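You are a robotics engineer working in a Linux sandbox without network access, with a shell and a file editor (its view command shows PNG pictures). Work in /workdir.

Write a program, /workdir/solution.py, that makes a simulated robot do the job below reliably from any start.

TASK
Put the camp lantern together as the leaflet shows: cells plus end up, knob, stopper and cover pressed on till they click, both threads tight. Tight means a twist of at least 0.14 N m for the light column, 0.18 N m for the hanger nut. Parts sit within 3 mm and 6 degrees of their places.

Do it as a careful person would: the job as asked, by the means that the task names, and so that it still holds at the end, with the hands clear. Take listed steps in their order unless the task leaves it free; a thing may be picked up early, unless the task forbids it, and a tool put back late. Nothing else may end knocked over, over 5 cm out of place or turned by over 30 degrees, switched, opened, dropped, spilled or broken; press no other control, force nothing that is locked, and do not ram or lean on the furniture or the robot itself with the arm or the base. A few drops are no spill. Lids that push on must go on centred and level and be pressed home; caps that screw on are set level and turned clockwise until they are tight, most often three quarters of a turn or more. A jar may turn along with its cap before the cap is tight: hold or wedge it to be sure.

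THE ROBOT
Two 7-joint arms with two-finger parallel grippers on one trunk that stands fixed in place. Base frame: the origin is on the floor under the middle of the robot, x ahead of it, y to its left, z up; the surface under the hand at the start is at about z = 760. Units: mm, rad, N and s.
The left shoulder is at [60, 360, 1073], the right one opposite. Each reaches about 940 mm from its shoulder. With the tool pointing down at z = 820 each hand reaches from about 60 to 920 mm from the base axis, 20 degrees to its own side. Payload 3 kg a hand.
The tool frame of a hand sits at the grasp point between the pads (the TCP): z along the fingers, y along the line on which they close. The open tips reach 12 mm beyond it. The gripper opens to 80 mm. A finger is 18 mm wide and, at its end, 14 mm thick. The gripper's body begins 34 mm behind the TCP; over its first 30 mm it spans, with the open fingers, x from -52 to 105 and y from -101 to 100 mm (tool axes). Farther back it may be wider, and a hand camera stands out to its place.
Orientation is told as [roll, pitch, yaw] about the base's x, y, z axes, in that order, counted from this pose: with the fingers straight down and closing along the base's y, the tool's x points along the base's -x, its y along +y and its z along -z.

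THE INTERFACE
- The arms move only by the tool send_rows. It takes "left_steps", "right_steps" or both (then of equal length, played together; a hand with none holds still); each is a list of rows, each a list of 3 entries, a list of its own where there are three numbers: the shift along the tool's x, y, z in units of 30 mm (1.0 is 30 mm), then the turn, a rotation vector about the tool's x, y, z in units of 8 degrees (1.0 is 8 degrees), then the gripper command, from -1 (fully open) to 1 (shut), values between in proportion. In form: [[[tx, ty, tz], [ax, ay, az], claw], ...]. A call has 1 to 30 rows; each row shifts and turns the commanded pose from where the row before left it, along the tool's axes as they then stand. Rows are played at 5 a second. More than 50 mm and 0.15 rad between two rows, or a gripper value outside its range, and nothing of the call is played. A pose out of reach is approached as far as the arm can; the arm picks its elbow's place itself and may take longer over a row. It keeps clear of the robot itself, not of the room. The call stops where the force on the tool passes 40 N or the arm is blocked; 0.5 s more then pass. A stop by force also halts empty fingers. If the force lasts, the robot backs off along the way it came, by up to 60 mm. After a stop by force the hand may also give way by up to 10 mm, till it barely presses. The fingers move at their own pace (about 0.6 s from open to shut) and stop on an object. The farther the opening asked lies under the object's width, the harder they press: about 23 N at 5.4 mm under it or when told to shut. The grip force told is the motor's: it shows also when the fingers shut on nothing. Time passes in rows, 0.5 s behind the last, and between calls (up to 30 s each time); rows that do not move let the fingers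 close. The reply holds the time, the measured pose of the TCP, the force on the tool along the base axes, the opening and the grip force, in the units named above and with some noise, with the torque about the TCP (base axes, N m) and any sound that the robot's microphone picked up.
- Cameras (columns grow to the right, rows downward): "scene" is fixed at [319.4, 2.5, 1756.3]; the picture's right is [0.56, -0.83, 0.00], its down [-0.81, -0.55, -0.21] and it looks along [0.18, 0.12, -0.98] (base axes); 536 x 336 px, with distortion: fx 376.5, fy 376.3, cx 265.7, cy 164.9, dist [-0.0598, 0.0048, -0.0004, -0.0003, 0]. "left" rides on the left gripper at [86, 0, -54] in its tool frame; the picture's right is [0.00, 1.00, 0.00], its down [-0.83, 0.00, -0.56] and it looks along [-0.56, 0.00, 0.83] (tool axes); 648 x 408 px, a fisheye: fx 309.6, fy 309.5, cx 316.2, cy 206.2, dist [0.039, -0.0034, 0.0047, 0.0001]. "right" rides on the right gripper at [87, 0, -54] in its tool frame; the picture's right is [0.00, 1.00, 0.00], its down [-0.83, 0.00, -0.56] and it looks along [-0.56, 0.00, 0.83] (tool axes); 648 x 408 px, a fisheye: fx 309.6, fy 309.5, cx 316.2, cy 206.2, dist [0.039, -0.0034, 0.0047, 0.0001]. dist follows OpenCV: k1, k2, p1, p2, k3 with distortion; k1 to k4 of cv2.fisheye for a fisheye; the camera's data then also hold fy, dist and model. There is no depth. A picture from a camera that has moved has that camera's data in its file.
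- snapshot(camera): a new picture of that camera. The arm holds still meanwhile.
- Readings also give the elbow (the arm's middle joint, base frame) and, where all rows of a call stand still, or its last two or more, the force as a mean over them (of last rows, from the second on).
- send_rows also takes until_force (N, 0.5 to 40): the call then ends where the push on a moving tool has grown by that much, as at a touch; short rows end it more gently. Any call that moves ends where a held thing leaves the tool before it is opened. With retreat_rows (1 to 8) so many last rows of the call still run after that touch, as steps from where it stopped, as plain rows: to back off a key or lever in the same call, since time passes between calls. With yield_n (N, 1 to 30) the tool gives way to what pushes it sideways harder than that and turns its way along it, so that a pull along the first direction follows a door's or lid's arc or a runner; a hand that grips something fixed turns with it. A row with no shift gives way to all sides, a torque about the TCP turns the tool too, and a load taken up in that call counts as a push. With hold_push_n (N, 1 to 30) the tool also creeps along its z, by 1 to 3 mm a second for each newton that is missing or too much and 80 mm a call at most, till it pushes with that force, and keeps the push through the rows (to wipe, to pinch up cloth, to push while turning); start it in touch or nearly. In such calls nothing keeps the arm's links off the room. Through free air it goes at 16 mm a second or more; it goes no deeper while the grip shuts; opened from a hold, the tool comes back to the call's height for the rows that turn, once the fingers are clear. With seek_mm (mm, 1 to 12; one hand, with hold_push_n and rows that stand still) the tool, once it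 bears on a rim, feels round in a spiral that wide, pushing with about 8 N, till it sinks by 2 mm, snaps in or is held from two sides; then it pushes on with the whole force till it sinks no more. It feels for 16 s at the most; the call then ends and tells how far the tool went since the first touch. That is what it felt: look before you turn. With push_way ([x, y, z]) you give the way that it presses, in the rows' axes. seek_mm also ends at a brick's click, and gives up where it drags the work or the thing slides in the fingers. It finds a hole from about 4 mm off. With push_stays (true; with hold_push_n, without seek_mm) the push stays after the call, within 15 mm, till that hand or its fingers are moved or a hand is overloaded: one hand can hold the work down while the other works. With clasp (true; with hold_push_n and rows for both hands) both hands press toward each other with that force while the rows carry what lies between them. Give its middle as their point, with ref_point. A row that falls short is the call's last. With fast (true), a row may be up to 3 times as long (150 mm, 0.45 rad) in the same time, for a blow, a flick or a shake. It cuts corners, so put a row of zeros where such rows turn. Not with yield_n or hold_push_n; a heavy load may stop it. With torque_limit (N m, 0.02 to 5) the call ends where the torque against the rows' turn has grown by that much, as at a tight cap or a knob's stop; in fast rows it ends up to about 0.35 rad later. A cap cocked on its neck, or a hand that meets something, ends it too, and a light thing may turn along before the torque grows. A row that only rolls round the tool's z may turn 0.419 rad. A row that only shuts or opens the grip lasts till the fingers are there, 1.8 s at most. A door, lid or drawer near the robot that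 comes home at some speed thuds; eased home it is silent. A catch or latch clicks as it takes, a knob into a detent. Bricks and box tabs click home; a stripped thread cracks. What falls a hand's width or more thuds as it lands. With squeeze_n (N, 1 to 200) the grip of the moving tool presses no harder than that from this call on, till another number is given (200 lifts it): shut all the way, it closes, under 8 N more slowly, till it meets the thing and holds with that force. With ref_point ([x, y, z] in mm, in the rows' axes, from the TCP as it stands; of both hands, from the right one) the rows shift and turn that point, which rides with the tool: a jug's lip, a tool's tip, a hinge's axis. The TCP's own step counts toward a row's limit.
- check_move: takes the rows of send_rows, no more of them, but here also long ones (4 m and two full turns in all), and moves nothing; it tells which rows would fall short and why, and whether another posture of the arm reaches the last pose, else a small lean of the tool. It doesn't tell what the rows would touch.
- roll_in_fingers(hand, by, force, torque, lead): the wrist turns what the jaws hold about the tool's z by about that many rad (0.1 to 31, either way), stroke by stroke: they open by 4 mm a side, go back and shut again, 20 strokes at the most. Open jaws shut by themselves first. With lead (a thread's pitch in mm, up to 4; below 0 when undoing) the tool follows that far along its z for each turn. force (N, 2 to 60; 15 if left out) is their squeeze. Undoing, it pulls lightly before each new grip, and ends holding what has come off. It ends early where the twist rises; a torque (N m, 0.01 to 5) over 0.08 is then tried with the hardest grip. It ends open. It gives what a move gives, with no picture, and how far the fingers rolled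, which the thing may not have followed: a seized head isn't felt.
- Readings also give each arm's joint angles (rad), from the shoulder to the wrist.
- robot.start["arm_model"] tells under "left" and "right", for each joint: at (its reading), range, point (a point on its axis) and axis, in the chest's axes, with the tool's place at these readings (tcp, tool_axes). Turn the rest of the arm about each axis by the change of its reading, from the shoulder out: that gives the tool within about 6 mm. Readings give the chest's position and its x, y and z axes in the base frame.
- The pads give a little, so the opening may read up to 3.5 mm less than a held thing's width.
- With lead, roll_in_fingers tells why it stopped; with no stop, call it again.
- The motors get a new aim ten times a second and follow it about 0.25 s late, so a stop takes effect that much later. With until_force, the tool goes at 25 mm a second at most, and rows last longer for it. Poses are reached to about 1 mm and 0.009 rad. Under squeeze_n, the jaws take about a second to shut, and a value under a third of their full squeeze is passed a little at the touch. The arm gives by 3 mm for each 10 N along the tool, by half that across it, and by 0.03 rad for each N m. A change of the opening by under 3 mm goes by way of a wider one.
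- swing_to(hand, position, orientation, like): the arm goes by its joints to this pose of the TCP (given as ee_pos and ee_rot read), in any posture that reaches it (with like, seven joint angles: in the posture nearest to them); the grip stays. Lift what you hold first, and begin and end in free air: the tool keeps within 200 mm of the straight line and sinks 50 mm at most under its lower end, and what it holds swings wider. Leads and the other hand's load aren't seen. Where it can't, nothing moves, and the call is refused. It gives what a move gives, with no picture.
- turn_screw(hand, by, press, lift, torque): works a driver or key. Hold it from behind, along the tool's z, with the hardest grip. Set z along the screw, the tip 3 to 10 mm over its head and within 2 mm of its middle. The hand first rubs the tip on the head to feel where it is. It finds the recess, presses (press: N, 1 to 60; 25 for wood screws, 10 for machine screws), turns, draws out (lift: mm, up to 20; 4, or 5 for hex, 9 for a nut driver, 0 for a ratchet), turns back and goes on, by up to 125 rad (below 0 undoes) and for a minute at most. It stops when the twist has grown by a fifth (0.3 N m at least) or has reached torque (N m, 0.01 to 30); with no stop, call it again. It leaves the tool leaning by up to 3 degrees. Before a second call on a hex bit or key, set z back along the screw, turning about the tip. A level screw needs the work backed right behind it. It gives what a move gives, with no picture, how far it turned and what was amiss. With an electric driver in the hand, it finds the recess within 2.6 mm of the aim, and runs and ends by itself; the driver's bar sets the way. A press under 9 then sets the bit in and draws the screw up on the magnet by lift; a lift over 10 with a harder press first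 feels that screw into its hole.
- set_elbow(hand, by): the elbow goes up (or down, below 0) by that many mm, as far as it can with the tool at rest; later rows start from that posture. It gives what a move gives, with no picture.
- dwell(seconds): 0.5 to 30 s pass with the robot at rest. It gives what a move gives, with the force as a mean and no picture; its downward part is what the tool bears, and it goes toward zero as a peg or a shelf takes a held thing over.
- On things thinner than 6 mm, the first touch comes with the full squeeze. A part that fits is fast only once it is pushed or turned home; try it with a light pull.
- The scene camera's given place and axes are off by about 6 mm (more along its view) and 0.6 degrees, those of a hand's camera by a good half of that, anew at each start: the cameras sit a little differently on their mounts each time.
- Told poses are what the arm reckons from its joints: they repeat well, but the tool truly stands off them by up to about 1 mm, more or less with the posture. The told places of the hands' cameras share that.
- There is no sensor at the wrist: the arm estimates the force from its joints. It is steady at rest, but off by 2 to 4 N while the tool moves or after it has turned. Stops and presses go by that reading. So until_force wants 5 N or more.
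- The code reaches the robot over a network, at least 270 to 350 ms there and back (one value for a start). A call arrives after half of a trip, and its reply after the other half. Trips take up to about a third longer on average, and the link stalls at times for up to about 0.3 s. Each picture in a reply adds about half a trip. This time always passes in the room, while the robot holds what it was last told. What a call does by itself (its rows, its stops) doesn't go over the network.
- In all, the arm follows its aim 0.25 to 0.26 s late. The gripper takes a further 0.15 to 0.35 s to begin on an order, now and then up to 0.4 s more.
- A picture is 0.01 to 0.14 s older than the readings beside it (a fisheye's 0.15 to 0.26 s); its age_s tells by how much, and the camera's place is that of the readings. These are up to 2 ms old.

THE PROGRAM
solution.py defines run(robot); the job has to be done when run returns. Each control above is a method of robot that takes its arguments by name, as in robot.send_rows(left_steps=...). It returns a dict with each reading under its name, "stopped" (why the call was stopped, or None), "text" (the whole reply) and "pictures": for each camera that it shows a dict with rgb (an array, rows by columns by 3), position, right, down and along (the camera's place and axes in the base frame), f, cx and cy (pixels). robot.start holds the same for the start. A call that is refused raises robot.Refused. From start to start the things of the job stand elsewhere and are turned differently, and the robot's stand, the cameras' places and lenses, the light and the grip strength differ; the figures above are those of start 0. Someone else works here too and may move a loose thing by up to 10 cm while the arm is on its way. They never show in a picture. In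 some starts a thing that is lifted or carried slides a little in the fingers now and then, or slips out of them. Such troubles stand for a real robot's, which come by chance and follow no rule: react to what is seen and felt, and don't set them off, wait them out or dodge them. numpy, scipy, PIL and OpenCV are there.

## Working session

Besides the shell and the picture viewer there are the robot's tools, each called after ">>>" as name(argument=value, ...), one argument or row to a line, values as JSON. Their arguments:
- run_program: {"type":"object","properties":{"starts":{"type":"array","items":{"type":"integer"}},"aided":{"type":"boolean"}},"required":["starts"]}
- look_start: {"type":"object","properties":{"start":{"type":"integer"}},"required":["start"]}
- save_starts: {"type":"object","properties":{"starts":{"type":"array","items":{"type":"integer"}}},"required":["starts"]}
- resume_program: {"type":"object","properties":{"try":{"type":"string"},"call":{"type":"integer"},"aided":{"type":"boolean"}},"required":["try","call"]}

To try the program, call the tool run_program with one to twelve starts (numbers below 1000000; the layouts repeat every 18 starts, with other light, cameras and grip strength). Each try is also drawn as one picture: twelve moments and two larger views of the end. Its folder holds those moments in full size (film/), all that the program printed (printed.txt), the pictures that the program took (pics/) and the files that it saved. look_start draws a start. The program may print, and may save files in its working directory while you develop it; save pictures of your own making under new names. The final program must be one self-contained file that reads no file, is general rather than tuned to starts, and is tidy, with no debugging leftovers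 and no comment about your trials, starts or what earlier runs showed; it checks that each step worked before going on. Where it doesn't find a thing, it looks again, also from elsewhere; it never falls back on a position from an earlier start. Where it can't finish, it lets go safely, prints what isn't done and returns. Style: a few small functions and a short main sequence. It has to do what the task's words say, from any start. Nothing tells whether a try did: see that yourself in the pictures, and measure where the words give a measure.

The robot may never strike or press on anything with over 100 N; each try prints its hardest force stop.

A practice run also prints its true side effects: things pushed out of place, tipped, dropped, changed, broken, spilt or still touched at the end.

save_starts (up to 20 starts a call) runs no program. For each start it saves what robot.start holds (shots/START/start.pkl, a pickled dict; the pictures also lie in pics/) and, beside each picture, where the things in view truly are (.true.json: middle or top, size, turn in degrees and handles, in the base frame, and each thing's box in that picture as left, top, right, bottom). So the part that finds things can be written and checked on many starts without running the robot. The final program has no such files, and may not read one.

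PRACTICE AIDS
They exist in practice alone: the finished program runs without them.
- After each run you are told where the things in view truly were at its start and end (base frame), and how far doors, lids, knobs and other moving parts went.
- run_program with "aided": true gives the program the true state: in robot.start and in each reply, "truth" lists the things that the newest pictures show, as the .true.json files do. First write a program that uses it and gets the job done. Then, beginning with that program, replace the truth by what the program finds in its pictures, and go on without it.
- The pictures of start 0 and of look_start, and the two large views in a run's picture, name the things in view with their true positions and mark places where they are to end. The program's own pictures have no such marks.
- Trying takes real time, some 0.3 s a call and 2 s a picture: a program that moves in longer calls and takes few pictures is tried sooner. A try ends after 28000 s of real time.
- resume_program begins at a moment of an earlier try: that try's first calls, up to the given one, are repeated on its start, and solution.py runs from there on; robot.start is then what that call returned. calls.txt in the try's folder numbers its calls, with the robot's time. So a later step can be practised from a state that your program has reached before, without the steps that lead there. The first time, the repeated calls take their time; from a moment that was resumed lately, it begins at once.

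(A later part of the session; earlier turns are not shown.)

```bash
cd /workdir && cat src/f_plan.py src/g_bench.py
```

```text
# ---------------------------------------------------------------- choosing the moves

# The part, the arm, the tool's pose in the part's frame, the pose that the part is to get, and how awkward it all is.
Plan = namedtuple("Plan", "part arm grip goal cost")
NO_PLAN = Plan(None, None, None, None, np.inf)
MOST_LEAN = 50


class Relief:
    """The height of everything on the bench."""

    def __init__(self, ground, parts):
        heights = np.maximum(ground, heights_of(parts))
        self.grown = {margin: grown(heights, margin) for margin in (2, 7, 18)}

    def rise(self, poses, points, margin):
        """How far points, carried by each of the poses, would have to rise to clear all within a margin."""
        points = apply(poses, points)
        return (self.grown[margin][cell_of(points)] - points[..., 2]).max(-1)

    def crowding(self, poses, opening):
        """How tight a place each of these poses is for the hand: infinite where it does not fit."""
        cost = np.where(lean_of(poses @ FINGERS_DOWN) < MOST_LEAN, 0.0, np.inf)
        for margin, room, weight in ((2, 0.4, 1e9), (7, 5, 0.2), (18, 10, 0.05)):
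            fits = cost < 1e3
            cost[fits] += weight * (self.rise(poses[fits], hand_points(opening), margin) + room).clip(0, 12)
        return np.where(cost < 1e3, cost, np.inf)


def opening_for(name):
    return KINDS[name].width + (8 if name in ("knob", "stopper") else 11)


@lru_cache(maxsize=None)
def grips_of(name, upright):
    """Poses of the tool at which it can hold a part, in the part's frame, and how awkward each is."""
    kind, options = KINDS[name], []
    tilts = (0, 10, 20, 30, 40, 48) if upright else (30, 40, 48, 60, 75, 90, 105, 120, 135, 150, 180)
    for (rank, height), tilt, side in product(enumerate(kind.grips[:1 if upright else None]), tilts, (1, -1)):
        for back in ((3.5, 7) if tilt else (0,)) if upright else (0, 5, 8, 11, 14):
            grip = shift(z=height) @ turn(y=side * tilt) @ FINGERS_DOWN @ shift(z=-back)
            points = apply(grip, hand_points(opening_for(name)))
            if (side > 0 or tilt % 180) and depth_in(SHAPES[name].solids + SHAPES[name].bulk, points).max() < -1.5:
                spins = range(0, 360, 15 if upright and name != "stopper" else 90)
                cost = tilt / 8 * upright + back / 7 + rank / 4
                options += [(turn(z=spin) @ grip, cost) for spin in spins]
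                if upright:
                    break
    return tuple(map(np.array, zip(*options)))


def hover_pose(name, tool, lift):
    """From where the hand's camera sees both a held part and its place: a wide part is held aside."""
    hover = shift(z=lift) @ tool
    hover[..., :2, 3] -= 70 * unit(tool[..., :2, 0]) * (name in ("cover", "roof"))
    return hover


def choose_plan(bench, part, goals, lift, most_tilt=180):
    """The least awkward way to take a part and bring it to one of the goals, coming from so high above."""
    relief, opening = bench.relief(but=part), opening_for(part.name)
    grips, costs = grips_of(part.name, part.upright)
    usable = (lean_of(grips @ FINGERS_DOWN) < most_tilt + 1) & (abs((part.pose @ grips)[:, 2, 1]) < 0.3)
    grips, tools = grips[usable], part.pose @ grips[usable]
    costs = costs[usable] + relief.crowding(tools, opening)
    options = [(cost + 0.6 * (arm is not bench.working), arm, grip) for arm in bench.arms
               for grip, cost in zip(grips, costs + arm.effort(tools, shift(z=70) @ tools))]
    best, unsteady = NO_PLAN, np.where(lean_of(goals) < 45, lean_of(goals) / 6, 0)
    for cost, arm, grip in sorted(options, key=lambda option: option[0]):
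        if cost >= best.cost - 0.5:
            break
        tools = goals @ grip
        total = cost + unsteady + arm.effort(tools, hover_pose(part.name, tools, lift))
        total[total < best.cost] += relief.crowding(tools[total < best.cost], opening)
        if total.min() < best.cost:
            best = Plan(part, arm, grip, goals[total.argmin()], total.min())
    return best


def lift_for(bench, step):
    """How far above its seat a part is clear of the lantern."""
    return height_of(bench.lantern.shape) + 15 - step.seat[2, 3]


def plan_fitting(bench, step):
    """The best way to take a part for a step straight to its seat."""
    seats = np.array([bench.lantern.pose @ step.seat @ turn(z=spin) for spin in range(0, 360, KINDS[step.name].period)])
    parts = [part for part in bench.loose if part.name == step.name and (part.upright or part.name == "rod")]
    plans = [choose_plan(bench, part, seats, lift_for(bench, step), 0 if step.hold == "thread" else 180) for part in parts]
    return min([NO_PLAN, *plans], key=lambda plan: plan.cost)


def free_spots(bench, part, shunned):
    """A few bare places on the mat for a part, well away from other things and from the shunned points."""
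    things = (np.maximum(bench.ground, heights_of(bench.parts(but=part))) > MAT + 1) | bench.racks
    radius = norm(apply(part.pose, hull_of(part.shape))[:, :2] - part.middle[:2], axis=1).max()
    places, spots = floor_plan(MAT), []
    score = distance_from(things).clip(0, 70 + radius)
    score -= sum((170 - norm(places[..., :2] - point[:2], axis=2)).clip(0) for point in shunned) / 2
    score[distance_from(things | ~bench.mat) < radius + 15] = -np.inf
    while len(spots) < 4 and np.isfinite(score.max()):
        spots.append(places.reshape(-1, 3)[score.argmax()])
        score[norm(places - spots[-1], axis=2) < 70] = -np.inf
    return spots


def plans_aside(bench, part, shunned):
    """Ways to stand a part on a free spot, and for a fallen one also ways to lay it there."""
    tips = [np.eye(4)]
    if not part.upright and height_of(part.shape) < 30:
        tips += [turn(*lean) for lean in ((12, 0), (-12, 0), (0, 12), (0, -12))]
    groups = [[turn(z=spin) @ resting(part.shape, tip) for tip in tips for spin in range(0, 360, 45)]]
    if not part.upright:
        groups += [[pose] for pose in attitudes(part.name, part.shape, False)[::9] if lean_of(pose) < 135]
    spots = free_spots(bench, part, shunned)
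    plans = [choose_plan(bench, part, np.array([shift(*spot) @ pose for spot in spots for pose in group]), 60)
             for group in groups if spots]
    return [plan for plan in plans if plan.arm]


def look_ahead(bench, step, depth):
    """The first move of the cheapest way to a step, with up to `depth` things set elsewhere before it."""
    wanted = [part for part in bench.loose if part.name == step.name]
    best = plan_fitting(bench, step)
    best = best._replace(cost=min(best.cost, 40 if any(part.upright for part in wanted) else 80))
    busy = [place_of(bench.lantern.pose @ step.seat)] + [part.middle for part in wanted]
    for part in bench.loose if depth else ():
        if min(norm((part.middle - point)[:2]) for point in busy) < 130 + part.shape.solids[0].a:
            for aside in plans_aside(bench, part, [point for point in busy if norm(point - part.middle) > 1]):
                cost, pose = aside.cost / 2 + (7 if part.name == "rod" else 4), part.pose
                if cost < best.cost:
                    part.pose = straightened(part.shape, aside.goal)
                    cost += look_ahead(bench, step, depth - 1).cost
                    part.pose = pose
                    best = aside._replace(cost=cost) if cost < best.cost else best
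    return best


def next_move(bench, step):
    """The plan for a step, or for a move that makes way for it."""
    if not any(part.name == step.name for part in bench.loose):
        raise Trouble(f"no {step.name} is in sight")
    for depth in range(3):
        plan = look_ahead(bench, step, depth)
        if plan.cost < 9 + 15 * depth:
            break
    if not plan.arm:
        raise Trouble(f"there is no way to fit the {step.name}")
    return plan


# The tool's pose in the base's frame, with the edges of both fingertips sunk into the two wells of one side.
HOOKS = [turn(z=side) @ shift(-24.5, 0, 34.5) @ turn(y=-25) @ shift(9, 0, 12) @ turn(z=flip) @ FINGERS_DOWN
         for side in range(0, 360, 90) for flip in (0, 180)]
HOOK_OPENING = 27.5


def site_cost(bench, pose):
    """How awkward the work will be with the base at this pose."""
    relief = Relief(bench.ground, [Part("base", bench.lantern.shape, pose), *bench.loose])
    cost = sum(max(0, 125 - norm((part.middle - place_of(pose))[:2])) / 15 for part in bench.loose if part.name == "rod")
    for step in LEAFLET[:2]:
        grips, costs = grips_of(step.name, True)
        tools = pose @ step.seat @ grips
        costs = costs + relief.crowding(tools, opening_for(step.name))
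        cost += min(12, *((costs + arm.effort(tools)).min() for arm in bench.arms))
    top = place_of(pose) + 250 * UP
    return cost + min(30, *(3 * arm.effort(shift(*top) @ turn(z=arm.easy_heading(top)) @ FINGERS_DOWN) for arm in bench.arms))


def plan_drawing(bench):
    """A way to draw the base over bare mat to a place where the work is much easier, if there is one."""
    base, bottom = bench.lantern, hull_of(bench.lantern.shape) * [1, 1, 0]
    things = (np.maximum(bench.ground, heights_of(bench.loose)) > MAT + 1) | bench.racks
    room, relief = distance_from(things), bench.relief(but=base)
    needed = min(room[cell_of(apply(base.pose, bottom))].min() - 2, 12)
    best = NO_PLAN._replace(cost=site_cost(bench, base.pose) - 3)
    for x, y, spin in product((-50, -90, -130), (0, -35, 35), (0, -25, 25)):
        way = np.array([shift(x * share, y * share) @ base.pose @ turn(z=spin * share) for share in np.linspace(0, 1, 9)])
        clear = room[cell_of(apply(way, bottom))].min(1)
        if clear.min() >= needed and clear[-1] > 12 and bench.mat[cell_of(apply(way[-1], bottom))].all():
            site = site_cost(bench, way[-1]) + abs(y) / 70 + abs(spin) / 30
            for hook, arm in product(HOOKS, bench.arms) if site < best.cost else ():
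                slant = abs(wrap(bearing(-(way @ hook)[:, :2, 2]) - bearing(np.array([x, y])))).max()
                cost = site + (arm.effort(way @ hook) + relief.crowding(way @ hook, HOOK_OPENING)).max() / 2 + slant / 45
                if slant < 55 and np.ptp(arm.roll(way @ hook)) < 90 and cost < best.cost:
                    best = Plan(base, arm, hook, way[-1], cost)
    return best
# ---------------------------------------------------------------- the bench

class Bench:
    """The arms, and what is known of the things before them."""

    def __init__(self, robot):
        self.sounds, self.working = [], None
        self.arms = [Arm(robot, side, self.sounds) for side in ("left", "right")]
        self.ground, self.mat, self.racks = np.full(CELLS, MAT + 110, np.float32), None, None
        self.lantern, self.loose, self.done = None, [], 0
        self.surveys, self.ghosts = 0, []

    def parts(self, but=None):
        return [part for part in (self.lantern, *self.loose) if part not in (None, but)]

    def relief(self, but=None):
        return Relief(self.ground, self.parts(but))


def fly(bench, arm, goal):
    """Go to a pose over the top of all that is on the way."""
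    points = hand_points(round(arm.width))
    if arm.part:
        points = np.vstack([points, apply(arm.held, hull_of(arm.part.shape))])
    way = np.array([arm.pose] + arm.path(arm.pose, goal, 36))
    floor = way[:, 2, 3] + bench.relief(but=arm.part).rise(way, points, 18) + 25
    heights = np.maximum(way[:, 2, 3], ndimage.maximum_filter1d(floor, 3))
    way[:, 2, 3] = np.minimum(np.maximum.accumulate(heights), np.maximum.accumulate(heights[::-1])[::-1])
    arm.move(way[0], *way, way[-1], goal)


def travel(bench, arm, goal):
    """Go to a pose, with the other arm out of the way."""
    for other in bench.arms:
        if other is not arm and norm(place_of(other.pose) - place_of(other.rest)) > 20:
            fly(bench, other, other.rest)
    bench.working = arm
    fly(bench, arm, goal)


def peek(bench, arm, point, headings, pitch=0, distance=190, subject=None):
    """Look at a point from one of the headings, as nearly as reach and room allow."""
    options = list(product(enumerate(headings), (0, -12, -24, -36, 15)))
    poses = np.array([sight(point, heading, pitch + more, distance) for (_, heading), more in options])
    lifts = (bench.relief().rise(poses, hand_points(80), 18) + 25).clip(0)
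    poses[:, 2, 3] += lifts
    costs = arm.effort(poses) / 2 + lifts / 80 + [rank / 4 + abs(more) / 30 for (rank, _), more in options]
    for k, eye in enumerate(apply(poses, [[86, 0, -54]])[:, 0]) if subject else ():
        corners = apply(subject.pose, hull_of(subject.shape))[::3]
        costs[k] += 3 * np.any([screened(solids, apply(inv(pose), eye), apply(inv(pose), corners))
                                for solids, pose in screens_of(bench.parts(but=subject))], 0).mean()
    if not np.isfinite(costs.min()):
        return []
    arm.claw = -1.0
    travel(bench, arm, poses[costs.argmin()])
    return [arm.look()]


def calibrate(bench, arm, part, views):
    """Find how the camera sits on its mount, from views all round a large part."""
    point, close = apply(part.pose, part.shape.solids[0].z1 * UP), []
    for heading, pitch in ((100, 0), (35, 25), (-30, -5), (-100, 15)):
        heading = arm.easy_heading(point) + heading * arm.sign
        close += peek(bench, arm, point, (heading, heading - 20, heading + 20), pitch, 200)
    if len(close) < 3 or fit_mount(part.shape, part.pose, close + views).support < 0.6:
        arm.mount[:] = np.eye(4)
        raise Trouble(f"the {arm.side} camera could not be calibrated on the {part.name}")
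    arm.calibrated = True


def take_stock(bench, views, names):
    """Find the lantern and the loose parts of these kinds. True if none is missing."""
    scan, parts, complete = Scan(views), [], True
    for name in names:
        count = sum(step.name == name for step in LEAFLET[bench.done:]) + (name == "base")
        shape = lantern_shape(LEAFLET[:bench.done]) if name == "base" else SHAPES[name]
        found = [(rating - 0.1 * sum(ghost.name == name and norm(ghost.middle - part.middle) < 10 for ghost in bench.ghosts), part)
                 for rating, part in (scan.find(name, shape, count, parts, "rod" in names and name != "base") if count else ())]
        parts += [part for _, part in sorted(found, key=lambda entry: -entry[0])[:count]]
        complete &= len(found) >= count
    for part in parts:
        part.pose = straightened(part.shape, part.pose)
    bench.lantern = next((part for part in parts if part.name == "base"), None)
    bench.loose = [part for part in parts if part is not bench.lantern]
    bench.mat = scan.mat
    if "rod" in names:
        slim = [part for part in parts if part.name in ("cell", "rod")]
        bench.racks = grown(heights_of(slim), 12) > 0 if bench.racks is None else bench.racks
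        bench.ground = scan.ground(parts)
    return complete


def sweep(bench, arm):
    """Views of an arm's half of the bench, each time from other places."""
    x, y, heading = ((0, 0, 0), (70, 40, 25), (-60, 70, -25), (40, -50, 0))[bench.surveys % 4]
    spots = [(690, 300), (690, 60), (460, 60), (460, 300)]
    return [view for ahead, aside in spots
            for view in peek(bench, arm, (ahead + x, 30 + arm.sign * (aside + y), MAT), (heading * arm.sign, 0), 12, 340)]


def survey(bench):
    """Look over the whole bench and find everything; look again from elsewhere while something is missing."""
    views = []
    for _ in range(3):
        for arm in sorted(bench.arms, key=lambda arm: arm is not bench.working):
            views += sweep(bench, arm)
        bench.surveys += 1
        if not all(arm.calibrated for arm in bench.arms):
            take_stock(bench, views, ("cover", "base", "roof"))
            for arm in bench.arms[::-1]:
                if not arm.calibrated and bench.parts():
                    part = min(bench.parts(), key=lambda part: norm(part.middle - [520, 300 * arm.sign, MAT]) + 400 * (part is bench.lantern))
                    calibrate(bench, arm, part, [view for view in views if view.mount is arm.mount])
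        if take_stock(bench, views, KINDS):
            break
    if not bench.lantern:
        raise Trouble("the lantern's base is not in sight")


def measure(bench, part, views):
    """Fit a loose part to close views of it."""
    screens = screens_of(bench.parts(but=part))
    pose = straightened(part.shape, locate(part, views, screens, 7.5))
    middle = shift(*apply(pose, height_of(part.shape) / 2 * UP))
    pose = refine(part.shape, pose, views, middle, [3, 3, 3, 1, 1, 3], screens).pose
    if evidence(part.shape, pose, views, screens) < 0.12:
        bench.ghosts.append(part)
        raise Trouble(f"the {part.name} is not where it was seen")
    part.pose = pose @ turn(z=-step_of(inv(part.pose) @ pose)[5] * (KINDS[part.name].period == 15))


def track(bench, views, screens=()):
    """Fit the lantern to close views of it. It may have been pushed or turned a little."""
    lantern, fits = bench.lantern, []
    screens = [*screens, *screens_of(part for part in bench.loose if part is not bench.working.part)]
    for spin in (0, -8, 8, -16, 16, -24, -32, -40, -48):
        pose = lantern.pose @ turn(z=spin)
        fits.append(refit(lantern.shape, pose, views, pose, [3, 3, 1, 0.4, 0.4, 3], grid(7.5, 7.5, 3, 0, 0, 4.5, pitch=1.5), screens))
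        if fits[-1].support > 0.6:
            break
    best = max(fits, key=lambda fit: fit.support)
    if best.support < 0.45:
        raise Trouble("the lantern is not where it was seen")
    lantern.pose = best.pose


def check_hold(bench, arm, view):
    """Measure how the held part sits in the fingers. It may have slid or swung."""
    pose = arm.pose @ arm.held
    axes, across = arm.pose.copy(), arm.pose[:3, 1]
    axes[:3, 2] = unit(pose[:3, 2] - across * (across @ pose[:3, 2]))
    axes[:3, 0] = np.cross(across, axes[:3, 2])
    spin = 3 if arm.part.name in ("cover", "roof") else 0.5
    fit = refit(arm.part.shape, pose, [view], axes, [1, 0.3, 0.8, 0.4, 2, spin], grid(4, 0, 9, 0, 8, spin))
    arm.held = inv(arm.pose) @ fit.pose
    return [(arm.part.shape.solids, fit.pose)]
```

```bash
cd /workdir && cat src/h_work.py src/i_main.py wrap.py
```

```text
# ---------------------------------------------------------------- the work

THREAD_TRAVEL, THREAD_TURN = 4.2, 1090
# The twist that counts as tight (N m), and the grip (N) at which the fingers slip at well over that twist.
TIGHT = {"column": (0.14, 21), "nut": (0.18, 19)}
# Where a part is tried, across its guide, when it lands on the rim.
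TRIES = ((0, 0), (0, 0), (1.1, 0), (-1.1, 0), (0, 1.1), (0, -1.1), (2.2, 0), (-2.2, 0), (1.3, 1.3), (-1.3, -1.3), (1.3, -1.3), (-1.3, 1.3))


def take(bench, plan):
    """Look at a part from two sides, grip it and lift it. False if the look shows that the plan must change."""
    arm, part, opening = plan.arm, plan.part, opening_for(plan.part.name)
    tool = part.pose @ plan.grip
    side = -np.sign(arm.roll(tool) or 1)
    views = peek(bench, arm, part.middle, heading_of(tool) + side * np.array([65, -65, 95, -95, 40, -40]), subject=part)
    height = max(bench.relief().rise(tool, hand_points(width), 18) for width in (80, 10)) + 20
    travel(bench, arm, shift(z=height) @ tool)
    measure(bench, part, views + [arm.look()])
    tool = part.pose @ plan.grip
    if not np.isfinite(bench.relief(but=part).crowding(tool[None], opening)[0] + arm.effort(tool)):
        return False
    arm.claw = 1 - opening / 40
    arm.move(shift(z=height - 8) @ tool)
    arm.move(shift(z=height - 12) @ tool)
    if not arm.feel(tool, 9) and arm.pose[2, 3] > tool[2, 3] + 3:
        arm.failed.append(tool)
        raise Trouble(f"the hand met something on its way to the {part.name}")
    arm.part = part
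    arm.shut()
    arm.held = nudge(step_of(inv(arm.pose) @ tool) * [1, 0, 1, 0, 1, 0]) @ inv(plan.grip)
    arm.rise(24, stride=8)
    return True


def offset(arm, seat):
    """Where the held part is, seen from its seat."""
    return place_of(inv(seat) @ arm.pose @ arm.held)


def line_up(arm, seat, height):
    """Bring the held part to rest just so high over its seat."""
    for more in (2, 1, 0.5, 0):
        arm.move(seat @ shift(z=height + more) @ inv(arm.held), stride=10)
        if norm(offset(arm, seat)[:2]) < 0.3:
            break


def enter(arm, seat, guide, depth, on_rim=lambda seat: seat):
    """Lower the held part into its guide, down to a depth over its seat. On the rim, try again a little aside."""
    for count, (x, y) in enumerate(TRIES):
        aside = x * unit(arm.pose[:3, 0] * [1, 1, 0]) + y * arm.pose[:3, 1]
        aim = shift(*aside) @ seat
        line_up(arm, aim, guide + 1.5)
        for force in (5, 8):
            if arm.feel(aim @ shift(z=depth) @ inv(arm.held), force, stride=4) or offset(arm, aim)[2] < max(depth, 0) + 1.8:
                return aim
            if offset(arm, aim)[2] > guide - 2.5:
                break
        arm.rise(guide + 5 - offset(arm, aim)[2], stride=8)
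        seat = on_rim(seat) if count == 0 else seat
    arm.failed.append(seat @ inv(arm.held))
    raise Trouble(f"the {arm.part.name} does not go in")


def click(bench, arm, step=1.5):
    """Press till the catch is heard, then ease off to a light push."""
    for _ in range(10):
        if bench.sounds[-1:] == ["snap"] or arm.push > 18:
            break
        arm.rise(-step)
    arm.rise(0.3 * (arm.push - 3))
    return bench.sounds[-1:] == ["snap"]


def stored_twist(arm, name):
    """Let go, and tell by how much the twist on the wrist falls with that."""
    def mean():
        return np.mean([(arm.stand(), arm.twist)[1] for _ in range(6)])
    gripping = mean()
    arm.open(opening_for(name))
    return gripping - mean()


def screw(bench, arm, name, seat):
    """Run a thread down with a grip so light that it slips at the end, then twist it tight, slowly."""
    needed, force = TIGHT[name]
    grip, turned = inv(arm.held)[2, 3], 0

    def regrip(roll, squeeze):
        arm.open(opening_for(name))
        arm.spin(arm.roll(arm.pose) - roll)
        place = apply(seat, (grip + THREAD_TRAVEL * max(0, 1 - turned / THREAD_TURN)) * UP)
        arm.move(shift(*place - place_of(arm.pose)) @ arm.pose)
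        arm.shut(squeeze)

    arm.shut(4)
    arm.rise(THREAD_TRAVEL - 1 - offset(arm, seat)[2], stride=1)
    arm.part = None
    for goal in THREAD_TURN + np.array([120, 600, 1100]):
        while turned < goal:
            if turned:
                regrip(130, 5.5)
            stroke = arm.roll(arm.pose) + 130
            arm.spin(stroke)
            turned += stroke
        regrip(35, force)
        arm.spin(70, pace=4)
        if stored_twist(arm, name) > 0.6 * needed:
            break
    else:
        print(f"The {name} did not feel tight.")
    if bench.sounds[-1] == "pop":
        arm.shut()
        arm.rise(6, stride=2)
        click(bench, arm, 1)


def let_go(bench, arm, part):
    """Open the fingers, rise clear and look back at the part."""
    arm.part = None
    arm.open(opening_for(part.name))
    clear = bench.relief().rise(arm.pose, hand_points(80), 18) + 30
    arm.move(shift(z=15) @ arm.pose, stride=8)
    arm.rise(max(clear, 70) - 15)
    arm.open(80)
    return arm.look()


def fit(bench, arm, step, goal):
    """Bring the held part to its seat, fasten it, let go and check that it is home."""
    part, lantern, place, views = arm.part, bench.lantern, inv(bench.lantern.pose) @ goal, []

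    def sight_in(_=None):
        views.append(arm.look())
        views[-1].screens += check_hold(bench, arm, views[-1])
        track(bench, views[-2:])
        return lantern.pose @ place

    lift = lift_for(bench, step)
    travel(bench, arm, hover_pose(part.name, goal @ inv(arm.held), lift))
    seat = sight_in()
    arm.move(seat @ shift(z=lift) @ inv(arm.held), stride=25)
    arm.feel(seat @ shift(z=step.guide + 5) @ inv(arm.held), 9)
    if step.hold == "click":
        bench.sounds.append("loose")
    seat = enter(arm, sight_in(), step.guide, {"click": 0.5, "weight": -1.2, "thread": THREAD_TRAVEL + 0.8}[step.hold], sight_in)
    if step.hold == "click" and not click(bench, arm):
        raise Trouble(f"the {part.name} does not click")
    if step.hold == "thread":
        screw(bench, arm, part.name, lantern.pose @ place)
    part.pose = lantern.pose @ place
    view = let_go(bench, arm, part)
    bench.loose.remove(part)
    track(bench, [view], screens_of([part]))
    seat, screens = lantern.pose @ place, screens_of(bench.parts())
    steps = np.outer(np.arange(-2, step.guide + 3, 0.5), [0, 0, 1, 0, 0, 0])
    part.pose = refit(part.shape, seat, [view], seat, [0.5, 0.5, 2, 0.5, 0.5, 1], steps, screens).pose
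    if evidence(part.shape, part.pose, [view], screens) < 0.08:
        raise Trouble(f"the {part.name} is not in its place")
    if (inv(seat) @ part.pose)[2, 3] > 2.5 or (step.hold == "click" and bench.sounds[-1] != "snap"):
        print(f"The {part.name} is not home.")
        bench.loose.append(part)
        return
    bench.done += 1
    lantern.shape = lantern_shape(LEAFLET[:bench.done])


def set_down(bench, arm, goal):
    """Set the held part down at a pose on the bench."""
    part = arm.part
    travel(bench, arm, shift(z=45) @ goal @ inv(arm.held))
    check_hold(bench, arm, arm.look())
    arm.move(shift(z=20) @ goal @ inv(arm.held), stride=15)
    arm.feel(shift(z=-4) @ goal @ inv(arm.held), 5, stride=3)
    part.pose = straightened(part.shape, arm.pose @ arm.held)
    return let_go(bench, arm, part)


def draw_base(bench, plan):
    """Set the fingertips into two wells of the base and draw it to a better place."""
    arm, base = plan.arm, bench.lantern
    views = peek(bench, arm, base.middle, arm.easy_heading(base.middle) + np.array([0, 30, -30]), -12, 220)
    travel(bench, arm, shift(z=70) @ base.pose @ plan.grip)
    base.pose = locate(base, views + [arm.look()], screens_of(bench.loose), 7.5)
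    track(bench, views + [arm.look()])
    arm.open(HOOK_OPENING)
    arm.held = inv(plan.grip)
    arm.move(shift(z=12) @ base.pose @ plan.grip, stride=25)
    line_up(arm, base.pose, 5)
    arm.feel(base.pose @ plan.grip, 6, stride=2)
    arm.feel(shift(*plan.goal[:2, 3], base.pose[2, 3]) @ turn(z=bearing(plan.goal[:2, 0])) @ plan.grip, 18)
    base.pose = straightened(base.shape, arm.pose @ arm.held)
    arm.rise(80)
    arm.open(80)
    views = [arm.look()]
    base.pose[2, 3] = MAT
    track(bench, views)
# ---------------------------------------------------------------- the job

def advance(bench):
    """Make one move toward the next step of the leaflet."""
    step = LEAFLET[bench.done]
    plan = next_move(bench, step)
    if not take(bench, plan):
        return
    if norm(place_of(plan.goal) - place_of(bench.lantern.pose @ step.seat)) < 1:
        fit(bench, plan.arm, step, plan.goal)
    else:
        measure(bench, plan.part, [set_down(bench, plan.arm, plan.goal)])


def back_off(bench):
    """Put back what a hand holds, and lift both hands clear."""
    for arm in bench.arms:
        with suppress(Trouble):
            if arm.part:
                set_down(bench, arm, arm.part.pose)
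        with suppress(Trouble):
            if arm.part:
                arm.feel(shift(z=-300) @ arm.pose, 6)
            arm.part = None
            arm.open(arm.width + 8)
            fly(bench, arm, arm.rest)


def run(robot):
    bench, troubles, known = Bench(robot), 0, False
    for _ in range(3 * len(LEAFLET)):
        try:
            if not known:
                survey(bench)
                known = True
                if bench.done == 0 and troubles < 3 and (plan := plan_drawing(bench)).arm:
                    draw_base(bench, plan)
            advance(bench)
        except Trouble as trouble:
            print(f"Trouble: {trouble}.")
            troubles, known = troubles + 1, False
            back_off(bench)
        if bench.done == len(LEAFLET) or troubles > 7:
            break
    back_off(bench)
    left = [step.name for step in LEAFLET[bench.done:]]
    print("Not done: " + ", ".join(left) if left else "The lantern is put together.")
"""dev wrapper: logs what lantern.py does"""
import sys,time,pickle,os,functools,copy; sys.path.insert(0,'/workdir')
import numpy as np
import lantern as L
from lantern import *
np.set_printoptions(suppress=True,precision=1,linewidth=200)
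NAMES={'lantern base':'base','purple cell':'cell','frosted globe':'globe','guard rod':'rod','lantern roof':'roof','dimmer knob':'knob','port stopper':'stopper','battery cover':'cover','light column':'column','hanger nut':'nut'}
S=dict(t=0,n=0,truth=[],dump=0,text='')
def pp(T): return f'{np.round(T[:3,3],1)} y{bearing(T[:2,0]):.1f} l{lean_of(T):.1f}'
def log(*a): print(f'[{S["n"]} {S["t"]:.0f}s]',*a,flush=True)
class Spy:
    def __init__(s,r): s.r=r;s.start=r.start;s.Refused=r.Refused
    def __getattr__(s,k):
        def call(**kw):
            x=getattr(s.r,k)(**kw);S['n']+=1;S['t']=x.get('time',S['t'])
            if k=='snapshot': S['truth']=x.get('truth',[])
            else: S['text']=x['text'];S['last']=x
            if x.get('heard'): log('   HEARD',x['heard'])
            if x.get('stopped') and 'until_force' not in kw: log('   STOPPED',x['stopped'])
            if 'out of reach' in x['text']: log('   OUT OF REACH')
            return x
        return call
def true_of(part):
    c=[t for t in S['truth'] if NAMES.get(t['name'])==part.name]
    if not c: return ''
    m=apply(part.pose,[0,-16,19]) if part.name=='base' else apply(part.pose,[0,0,17]) if part.name=='nut' else part.middle
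    t=min(c,key=lambda t:norm(t['centre']-m));return f'| err {m-t["centre"]} yaw {t["yaw"]} tilt {t["tilt"]}'
def dump(tag,*things):
    S['dump']+=1;pickle.dump(things,open(f'd{S["n"]:04d}_{tag}.pkl','wb'))
def _get(v): d=dict(v.__dict__);d['rgb']=v.rgb.astype(np.uint8);return d
def _set(v,d): v.__dict__.update(d);v.rgb=v.rgb.astype(np.float32)
View.__getstate__=_get;View.__setstate__=_set
def _aget(a): d=dict(a.__dict__);d['robot']=None;return d
Arm.__getstate__=_aget
def _bget(b):
    d=dict(b.__dict__);d['ground']=(d['ground']-700).clip(0,255).astype(np.uint8);return d
def _bset(b,d): b.__dict__.update(d);b.ground=b.ground.astype(np.float32)+700
Bench.__getstate__=_bget;Bench.__setstate__=_bset
def hook(name,before=None,after=None):
    f=getattr(L,name)
    @functools.wraps(f)
    def g(*a,**k):
        t0=time.process_time();x=before(*a,**k) if before else None
        r=f(*a,**k)
        if after: after(r,x,time.process_time()-t0,*a,**k)
        return r
    setattr(L,name,g)
last={}
hook('evidence',after=lambda r,x,t,*a,**k:last.update(ev=r))
hook('refit',after=lambda r,x,t,*a,**k:last.update(fit=r))
hook('fit_mount',after=lambda r,x,t,sh,p,vs:log('mount',step_of(vs[0].mount).round(2).tolist(),'support %.2f'%r.support,len(vs)))
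def stock(r,x,t,b,vs,names):
    log('stock',r,'%.0fs cpu'%t)
    if 'rod' in names:
        dump('stock',b,vs)
        for p in b.parts(): print('      ',p.name,pp(p.pose),'%.2f'%getattr(p,'rated',0))
hook('take_stock',after=stock)
_find=Scan.find
def find(s,*a):
    r=_find(s,*a)
    for q,p in r: p.rated=q
    return r
Scan.find=find
hook('plan_drawing',after=lambda r,x,t,b:log('drawing',r.arm and (r.arm.side,pp(r.goal)),'%.1f'%r.cost))
def nm(r,x,t,b,step):
    log(f'=== step {b.done} {step.name}: {r.part.name} {pp(r.part.pose)} {r.arm.side} tilt {lean_of(r.grip@FINGERS_DOWN):.0f} -> {pp(r.goal)} cost {r.cost:.1f} ({t:.0f}s)');dump('plan',b)
hook('next_move',after=nm)
def mb(b,p,vs): dump('measure_'+p.name,b,p,vs);return p.pose.copy()
hook('measure',mb,lambda r,x,t,b,p,vs:log('  measure',p.name,pp(p.pose),'moved',step_of(inv(x)@p.pose),'ev %.2f'%last['ev'],true_of(p)))
def tb(b,vs,sc=()): dump('track',b,vs,sc);return b.lantern.pose.copy()
hook('track',tb,lambda r,x,t,b,vs,sc=():log('  track',pp(b.lantern.pose),'moved',step_of(inv(x)@b.lantern.pose),'sup %.2f'%last['fit'].support,last['fit'].count,true_of(b.lantern)))
def hb(b,a,v): dump('hold_'+a.part.name,b,a,v);return a.held.copy()
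def ha(r,x,t,b,a,v):
    q=Part(a.part.name,a.part.shape,a.pose@a.held)
    log('  hold',a.part.name,'tip moved',(a.held-x)[:3,3],'turn',step_of(a.held@inv(x))[3:],'sup %.2f'%last['fit'].support,last['fit'].count,'w',a.width,true_of(q))
hook('check_hold',hb,ha)
hook('line_up',after=lambda r,x,t,a,seat,h:log('  lined',offset(a,seat)))
_feel=Arm.feel
def feel(a,goal,force,stride=5.0):
    r=_feel(a,goal,force,stride);log('  feel',force,'free' if r else 'TOUCH','short',(a.pose-goal)[:3,3],'F',np.array(S['last'][a.side+'_ft_force']));return r
Arm.feel=feel
hook('click',after=lambda r,x,t,b,a,*k:log('  click',r,'push',a.push))
def tw(r,x,t,a,name): log('  twist %.3f'%r)
hook('stored_twist',after=tw)
def lg(r,x,t,b,a,p): dump('letgo_'+p.name,b,p,r)
hook('let_go',after=lg)
def fa(r,x,t,b,a,step,goal):
    log('  fitted',step.name,'rel',step_of(inv(b.lantern.pose@step.seat)@x.pose)[:3],'ev %.2f'%last['ev'],'sup %.2f'%last['fit'].support,true_of(x))
hook('fit',lambda b,a,*k:a.part,fa)
def run(robot): L.run(Spy(robot));log('end')
```

```bash
cd /workdir && ls runs | tail -20 && for s in 13 12; do echo "#### $s"; grep -n "step 7 column" -A40 runs/030_start$s/printed.txt | head -60; done
```

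```text
028_start20
028_start21
028_start22
028_start23
028_start24
028_start25
028_start26
028_start27
028_start28
028_start29
029_start30
029_start31
029_start32
029_start33
029_start34
029_start35
030_start1
030_start12
030_start13
030_start17
#### 13
112:[207 383s] === step 7 column: column [486.9 207.8 766.9] y3.0 l0.0 left tilt 0 -> [655.7  29.5 863.7] y-100.3 l0.2 cost 0.0 (0s)
113-[211 392s]   measure column [486.8 207.7 766.4] y3.0 l0.4 moved [-0.1 -0.1 -0.5  0.  -0.4  0. ] ev 0.30 | err [-0.5 -0.3  0.1] yaw 18.0 tilt 0
114-[214 398s]   feel 9 free short [-0.4 -0.1 -0.1] F [ 0.6  0.9 -0.3]
115-[218 406s]   hold column tip moved [-0.5 -1.4  0. ] turn [ 0.8 -0.7  0. ] sup 0.82 152 w 19.0 | err [-0.1 -0.3  0.4] yaw -85.0 tilt 1
116-[218 406s]   track [655.9  30.  766.7] y-99.3 l0.1 moved [-0.1  0.1 -2.7  0.1 -0.2  1. ] sup 0.82 733 | err [-0.9 -0.4  0.6] yaw -99.0 tilt 0
117-[220 409s]   feel 9 free short [-0.7 -0.2 -0.3] F [0.3 0.  0.2]
118-[221 409s]   hold column tip moved [-0.4  0.4 -0.7] turn [-0.1 -0.  -0. ] sup 0.79 147 w 19.0 | err [-1.  -0.5  0.7] yaw -84.0 tilt 1
119-[221 409s]   track [656.   29.8 766.8] y-99.3 l0.1 moved [ 0.1  0.1  0.1 -0.  -0.   0. ] sup 0.83 1460 | err [-0.8 -0.6  0.8] yaw -99.0 tilt 0
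120-[224 412s]   lined [0.2 0.2 9.2]
121-[225 414s]   feel 5 free short [ 0.4  0.6 -0.2] F [ 0.1 -0.2 -0.5]
122-[228 418s]    HEARD pop
123-[271 502s]   twist 0.075
124-[299 548s]   twist 0.082
125-[327 595s]   twist 0.113
126-[340 610s]   click False push 3.7
127-[345 616s]   track [655.8  29.5 766.3] y-100.4 l0.2 moved [ 0.4 -0.1 -0.5  0.  -0.2 -1.1] sup 0.82 721 | err [ 0.  -0.6  0.2] yaw -100.0 tilt 0
128-[345 616s]   fitted column rel [0.2 0.1 0.4] ev 0.30 sup 0.91 | err [-0.2  0.   0.7] yaw -86.0 tilt 0
129-[345 616s] === step 8 globe: globe [462.6 -24.1 766.9] y3.5 l0.0 left tilt 0 -> [655.6  29.8 854.3] y109.6 l0.2 cost 0.8 (0s)
130-[349 623s]   measure globe [462.1 -25.  765.9] y3.5 l0.5 moved [-0.6 -0.8 -1.  -0.5  0.2 -0. ] ev 0.28 | err [-0.8 -0.7 -0.1] yaw -135.0 tilt 0
131-[352 628s]   feel 9 free short [-0.2  0.2 -0.6] F [ 0.9 -0.3 -0.3]
132-[356 636s]   hold globe tip moved [0.8 0.6 0.6] turn [-0.3  0.8 -0. ] sup 0.79 240 w 55.1 | err [ 0.5 -0.1 -0.6] yaw -28.0 tilt 1
133-[356 636s]   track [655.   29.7 766.1] y-100.4 l0.4 moved [-0.  -0.8 -0.2 -0.4 -0.1  0.1] sup 0.88 820 | err [-0.7 -0.4  0.1] yaw -100.0 tilt 0
134-[358 642s]   feel 9 free short [ 0.  -0.6 -1. ] F [0.8 0.3 1. ]
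135-[359 642s]   hold globe tip moved [-0.4  0.4 -0.4] turn [-0.1  0.  -0. ] sup 0.82 249 w 55.1 | err [-0.1  0.3 -0.5] yaw -28.0 tilt 0
136-[359 642s]   track [655.1  29.7 766.3] y-100.5 l0.4 moved [-0.1  0.1  0.2  0.  -0.  -0.1] sup 0.84 1517 | err [-0.6 -0.3  0.4] yaw -100.0 tilt 0
137-[363 647s]   lined [-0.6  0.5 15.4]
138-[364 648s]    HEARD snap
139-[364 648s]   feel 5 free short [ 0.  -0.3  1. ] F [0.  1.6 1.5]
140-[369 654s]   track [655.1  29.8 766.2] y-100.4 l0.3 moved [-0.1 -0.  -0.1 -0.   0.1  0.1] sup 0.85 665 | err [-0.6 -0.2  0.2] yaw -100.0 tilt 0
141-[369 654s]   fitted globe rel [ 0.4  0.2 -0.8] ev 0.30 sup 0.91 | err [-0.3 -0.4 -0.6] yaw -28.0 tilt 0
142-[369 654s] === step 9 rod: rod [641.4 -83.  766.4] y0.0 l0.0 right tilt 0 -> [682.   -8.4 842.1] y49.6 l0.3 cost 1.7 (0s)
143-[374 669s]   measure rod [642.1 -82.8 765.8] y0.0 l0.2 moved [ 0.7  0.2 -0.6 -0.  -0.2 -0. ] ev 0.29 | err [-0.1  0.2  0.3] yaw -90.0 tilt 0
144-[377 674s]   feel 9 free short [-0.3  0.4 -0.2] F [-0.8  0.6  0.7]
145-[381 680s]   hold rod tip moved [-0.2 -0.6 -0.1] turn [ 0.2 -0.1 -0. ] sup 0.91 73 w 9.1 | err [-0.4  0.9 -0. ] yaw -40.0 tilt 1
146-[381 680s]   track [656.7  30.1 766.3] y-100.3 l0.1 moved [-0.5  1.5  0.2  0.3  0.2  0.1] sup 0.74 834 | err [ 0.9 -0.   0.3] yaw -100.0 tilt 0
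147-[383 687s]   feel 9 free short [ 0.4 -0.8 -0.5] F [ 0.7 -0.3 -1.9]
148-[384 687s]   hold rod tip moved [-0.4  0.2 -0. ] turn [-0.1 -0.4  0. ] sup 0.80 73 w 9.1 | err [-0.7  1.   0.4] yaw -40.0 tilt 0
149-[384 687s]   track [656.9  29.9 767.3] y-100.4 l0.1 moved [ 0.2  0.2  1.  -0.   0.  -0.1] sup 0.72 1502 | err [ 1.1 -0.2  1.3] yaw -100.0 tilt 0
150-[385 689s]   lined [ 0.  -0.2 15.2]
151-[386 690s]   feel 5 TOUCH short [ 0.  -0.2 11.8] F [ 2.1 -1.4  1. ]
152-[388 692s]   hold rod tip moved [-0.3  0.2 -0. ] turn [-0.  -0.4  0. ] sup 0.79 73 w 9.1 | err [0.2 0.8 0.2] yaw -40.0 tilt 1
#### 12
121:[229 437s] === step 7 column: column [505.8  36.1 760.4] y-0.0 l0.0 right tilt 0 -> [703.8 -47.1 860.2] y15.0 l0.1 cost 0.7 (0s)
122-[234 452s]   measure column [506.6  35.8 760.1] y-0.0 l0.2 moved [ 0.8 -0.3 -0.3  0.1 -0.2 -0. ] ev 0.27 | err [ 0.4 -0.3 -0.2] yaw -38.0 tilt 0
123-[237 459s]   feel 9 free short [-0.   0.4  0.3] F [1.  0.9 2. ]
124-[241 465s]   hold column tip moved [-0.2 -0.4 -0.4] turn [ 0.6 -0.7  0. ] sup 0.76 147 w 19.1 | err [ 1.   0.1 -0.1] yaw -23.0 tilt 1
125-[241 465s]   track [704.4 -47.7 766.7] y-30.1 l0.0 moved [ 0.9 -0.3  0.8 -0.1 -0.1 -0.1] sup 0.71 887 | err [0.3 0.5 0.7] yaw -30.0 tilt 0
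126-[243 468s]   feel 9 free short [-0.3 -0.1  0.9] F [0.6 0.6 0.1]
127-[244 468s]   hold column tip moved [-0.3 -0.2 -0.3] turn [ 0.2 -0.4  0. ] sup 0.80 148 w 19.1 | err [0.1 0.3 0.4] yaw -23.0 tilt 1
128-[244 468s]   track [704.4 -47.7 766.7] y-30.1 l0.1 moved [ 0.1  0.   0.1  0.  -0.1 -0. ] sup 0.70 1769 | err [0.4 0.5 0.7] yaw -30.0 tilt 0
129-[245 470s]   lined [-0.   0.1 10.7]
130-[246 471s]   feel 5 free short [0.1 0.  0.9] F [0.  0.  0.6]
131-[248 474s]    HEARD pop
132-[292 561s]   twist 0.072
133-[320 608s]   twist -0.058
134-[348 656s]   twist -0.010
135-The column did not feel tight.
136-[361 671s]   click False push 4.0
137-[366 678s]   track [704.3 -48.  766.8] y-30.8 l0.3 moved [ 0.  -0.3  0.1  0.1 -0.2 -0.8] sup 0.80 729 | err [0.  0.3 0.8] yaw -31.0 tilt 0
138-[366 678s]   fitted column rel [ 0.1  0.1 -0.2] ev 0.26 sup 0.85 | err [-0.1  0.   0.7] yaw -24.0 tilt 0
139-[366 678s] === step 8 globe: globe [538.3 -94.5 765.9] y-1.4 l0.0 right tilt 0 -> [704.  -47.8 854.8] y-105.8 l0.3 cost 1.1 (0s)
140-[370 685s]   measure globe [538.4 -94.9 766.4] y-1.4 l0.1 moved [ 0.1 -0.3  0.5  0.  -0.1  0. ] ev 0.27 | err [0.3 0.1 0.4] yaw -71.0 tilt 0
141-[373 690s]   feel 9 free short [ 0.2  0.1 -0.3] F [-0.4  1.3  0. ]
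142-[377 699s]   hold globe tip moved [-1.3  0.3  0.1] turn [-0.4  0.2  0. ] sup 0.69 256 w 56.3 | err [ 1.   0.8 -0.4] yaw -175.0 tilt 1
143-[377 699s]   track [704.3 -48.  766.8] y-30.8 l0.2 moved [ 0.  -0.  -0.   0.   0.1  0.1] sup 0.78 829 | err [0.1 0.3 0.8] yaw -31.0 tilt 0
144-[379 706s]   feel 9 free short [1.1 1.1 0.2] F [-0.8  0.7 -0.2]
145-[380 706s]   hold globe tip moved [ 0.5 -0.  -0.3] turn [-0.2 -0.6  0. ] sup 0.74 253 w 56.3 | err [0.7 0.5 0.2] yaw -174.0 tilt 1
146-[380 706s]   track [704.3 -48.1 766.7] y-30.7 l0.2 moved [-0.  -0.1 -0.2 -0.1  0.   0. ] sup 0.78 1529 | err [0.  0.2 0.7] yaw -31.0 tilt 0
147-[384 711s]   lined [-0.6  0.1 15.6]
148-[385 712s]    HEARD snap
149-[385 712s]   feel 5 free short [-0.1 -0.2  1. ] F [-1.3  1.   3.1]
150-[390 718s]   track [704.4 -48.2 766.8] y-30.8 l0.2 moved [ 0.2 -0.   0.2 -0.1  0.  -0.1] sup 0.74 647 | err [0.2 0.1 0.8] yaw -31.0 tilt 0
151-[390 718s]   fitted globe rel [-0.4  0.1 -1.2] ev 0.30 sup 0.92 | err [ 1.1  0.5 -0.4] yaw -175.0 tilt 0
152-[390 718s] === step 9 rod: rod [ 792.7 -297.1  765.7] y0.0 l0.0 right tilt 10 -> [749.6 -36.6 842.8] y-60.8 l0.2 cost 3.2 (0s)
153-[394 726s]   measure rod [ 792.1 -297.3  766. ] y0.0 l0.2 moved [-0.6 -0.2  0.3 -0.2 -0.1  0. ] ev 0.30 | err [ 0.  -0.2  0.5] yaw -90.0 tilt 0
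154-[397 731s]   feel 9 free short [0.3 0.3 0.2] F [ 0.9  0.6 -1.9]
155-[401 738s]   hold rod tip moved [ 0.7 -0.6 -0.5] turn [ 0.2  0.8 -0. ] sup 0.83 80 w 9.2 | err [-0.7 -0.5  0.1] yaw -151.0 tilt 0
156-[401 738s]   track [705.4 -47.4 766. ] y-31.2 l0.2 moved [ 0.4  1.2 -0.8  0.3  0.1 -0.3] sup 0.92 397 | err [ 1.1  0.8 -0.1] yaw -31.0 tilt 0
157-[403 745s]   feel 9 free short [-1.3 -0.5 -1. ] F [1.  0.3 1.6]
158-[404 745s]   hold rod tip moved [-1.1 -0.  -0.3] turn [ 0.  -0.6 -0. ] sup 0.16 79 w 9.2 | err [ 1.  -0.9  1. ] yaw -152.0 tilt 1
159-[404 745s]   track [704.6 -47.6 766.8] y-30.9 l0.1 moved [-0.6 -0.5  0.9 -0.1 -0.   0.3] sup 0.77 849 | err [0.3 0.7 0.8] yaw -31.0 tilt 0
160-[405 747s]   lined [ 0.1  0.1 15.4]
161-[406 748s]   feel 5 TOUCH short [ 0.6  0.1 13. ] F [-0.6 -1.1  2.3]
```

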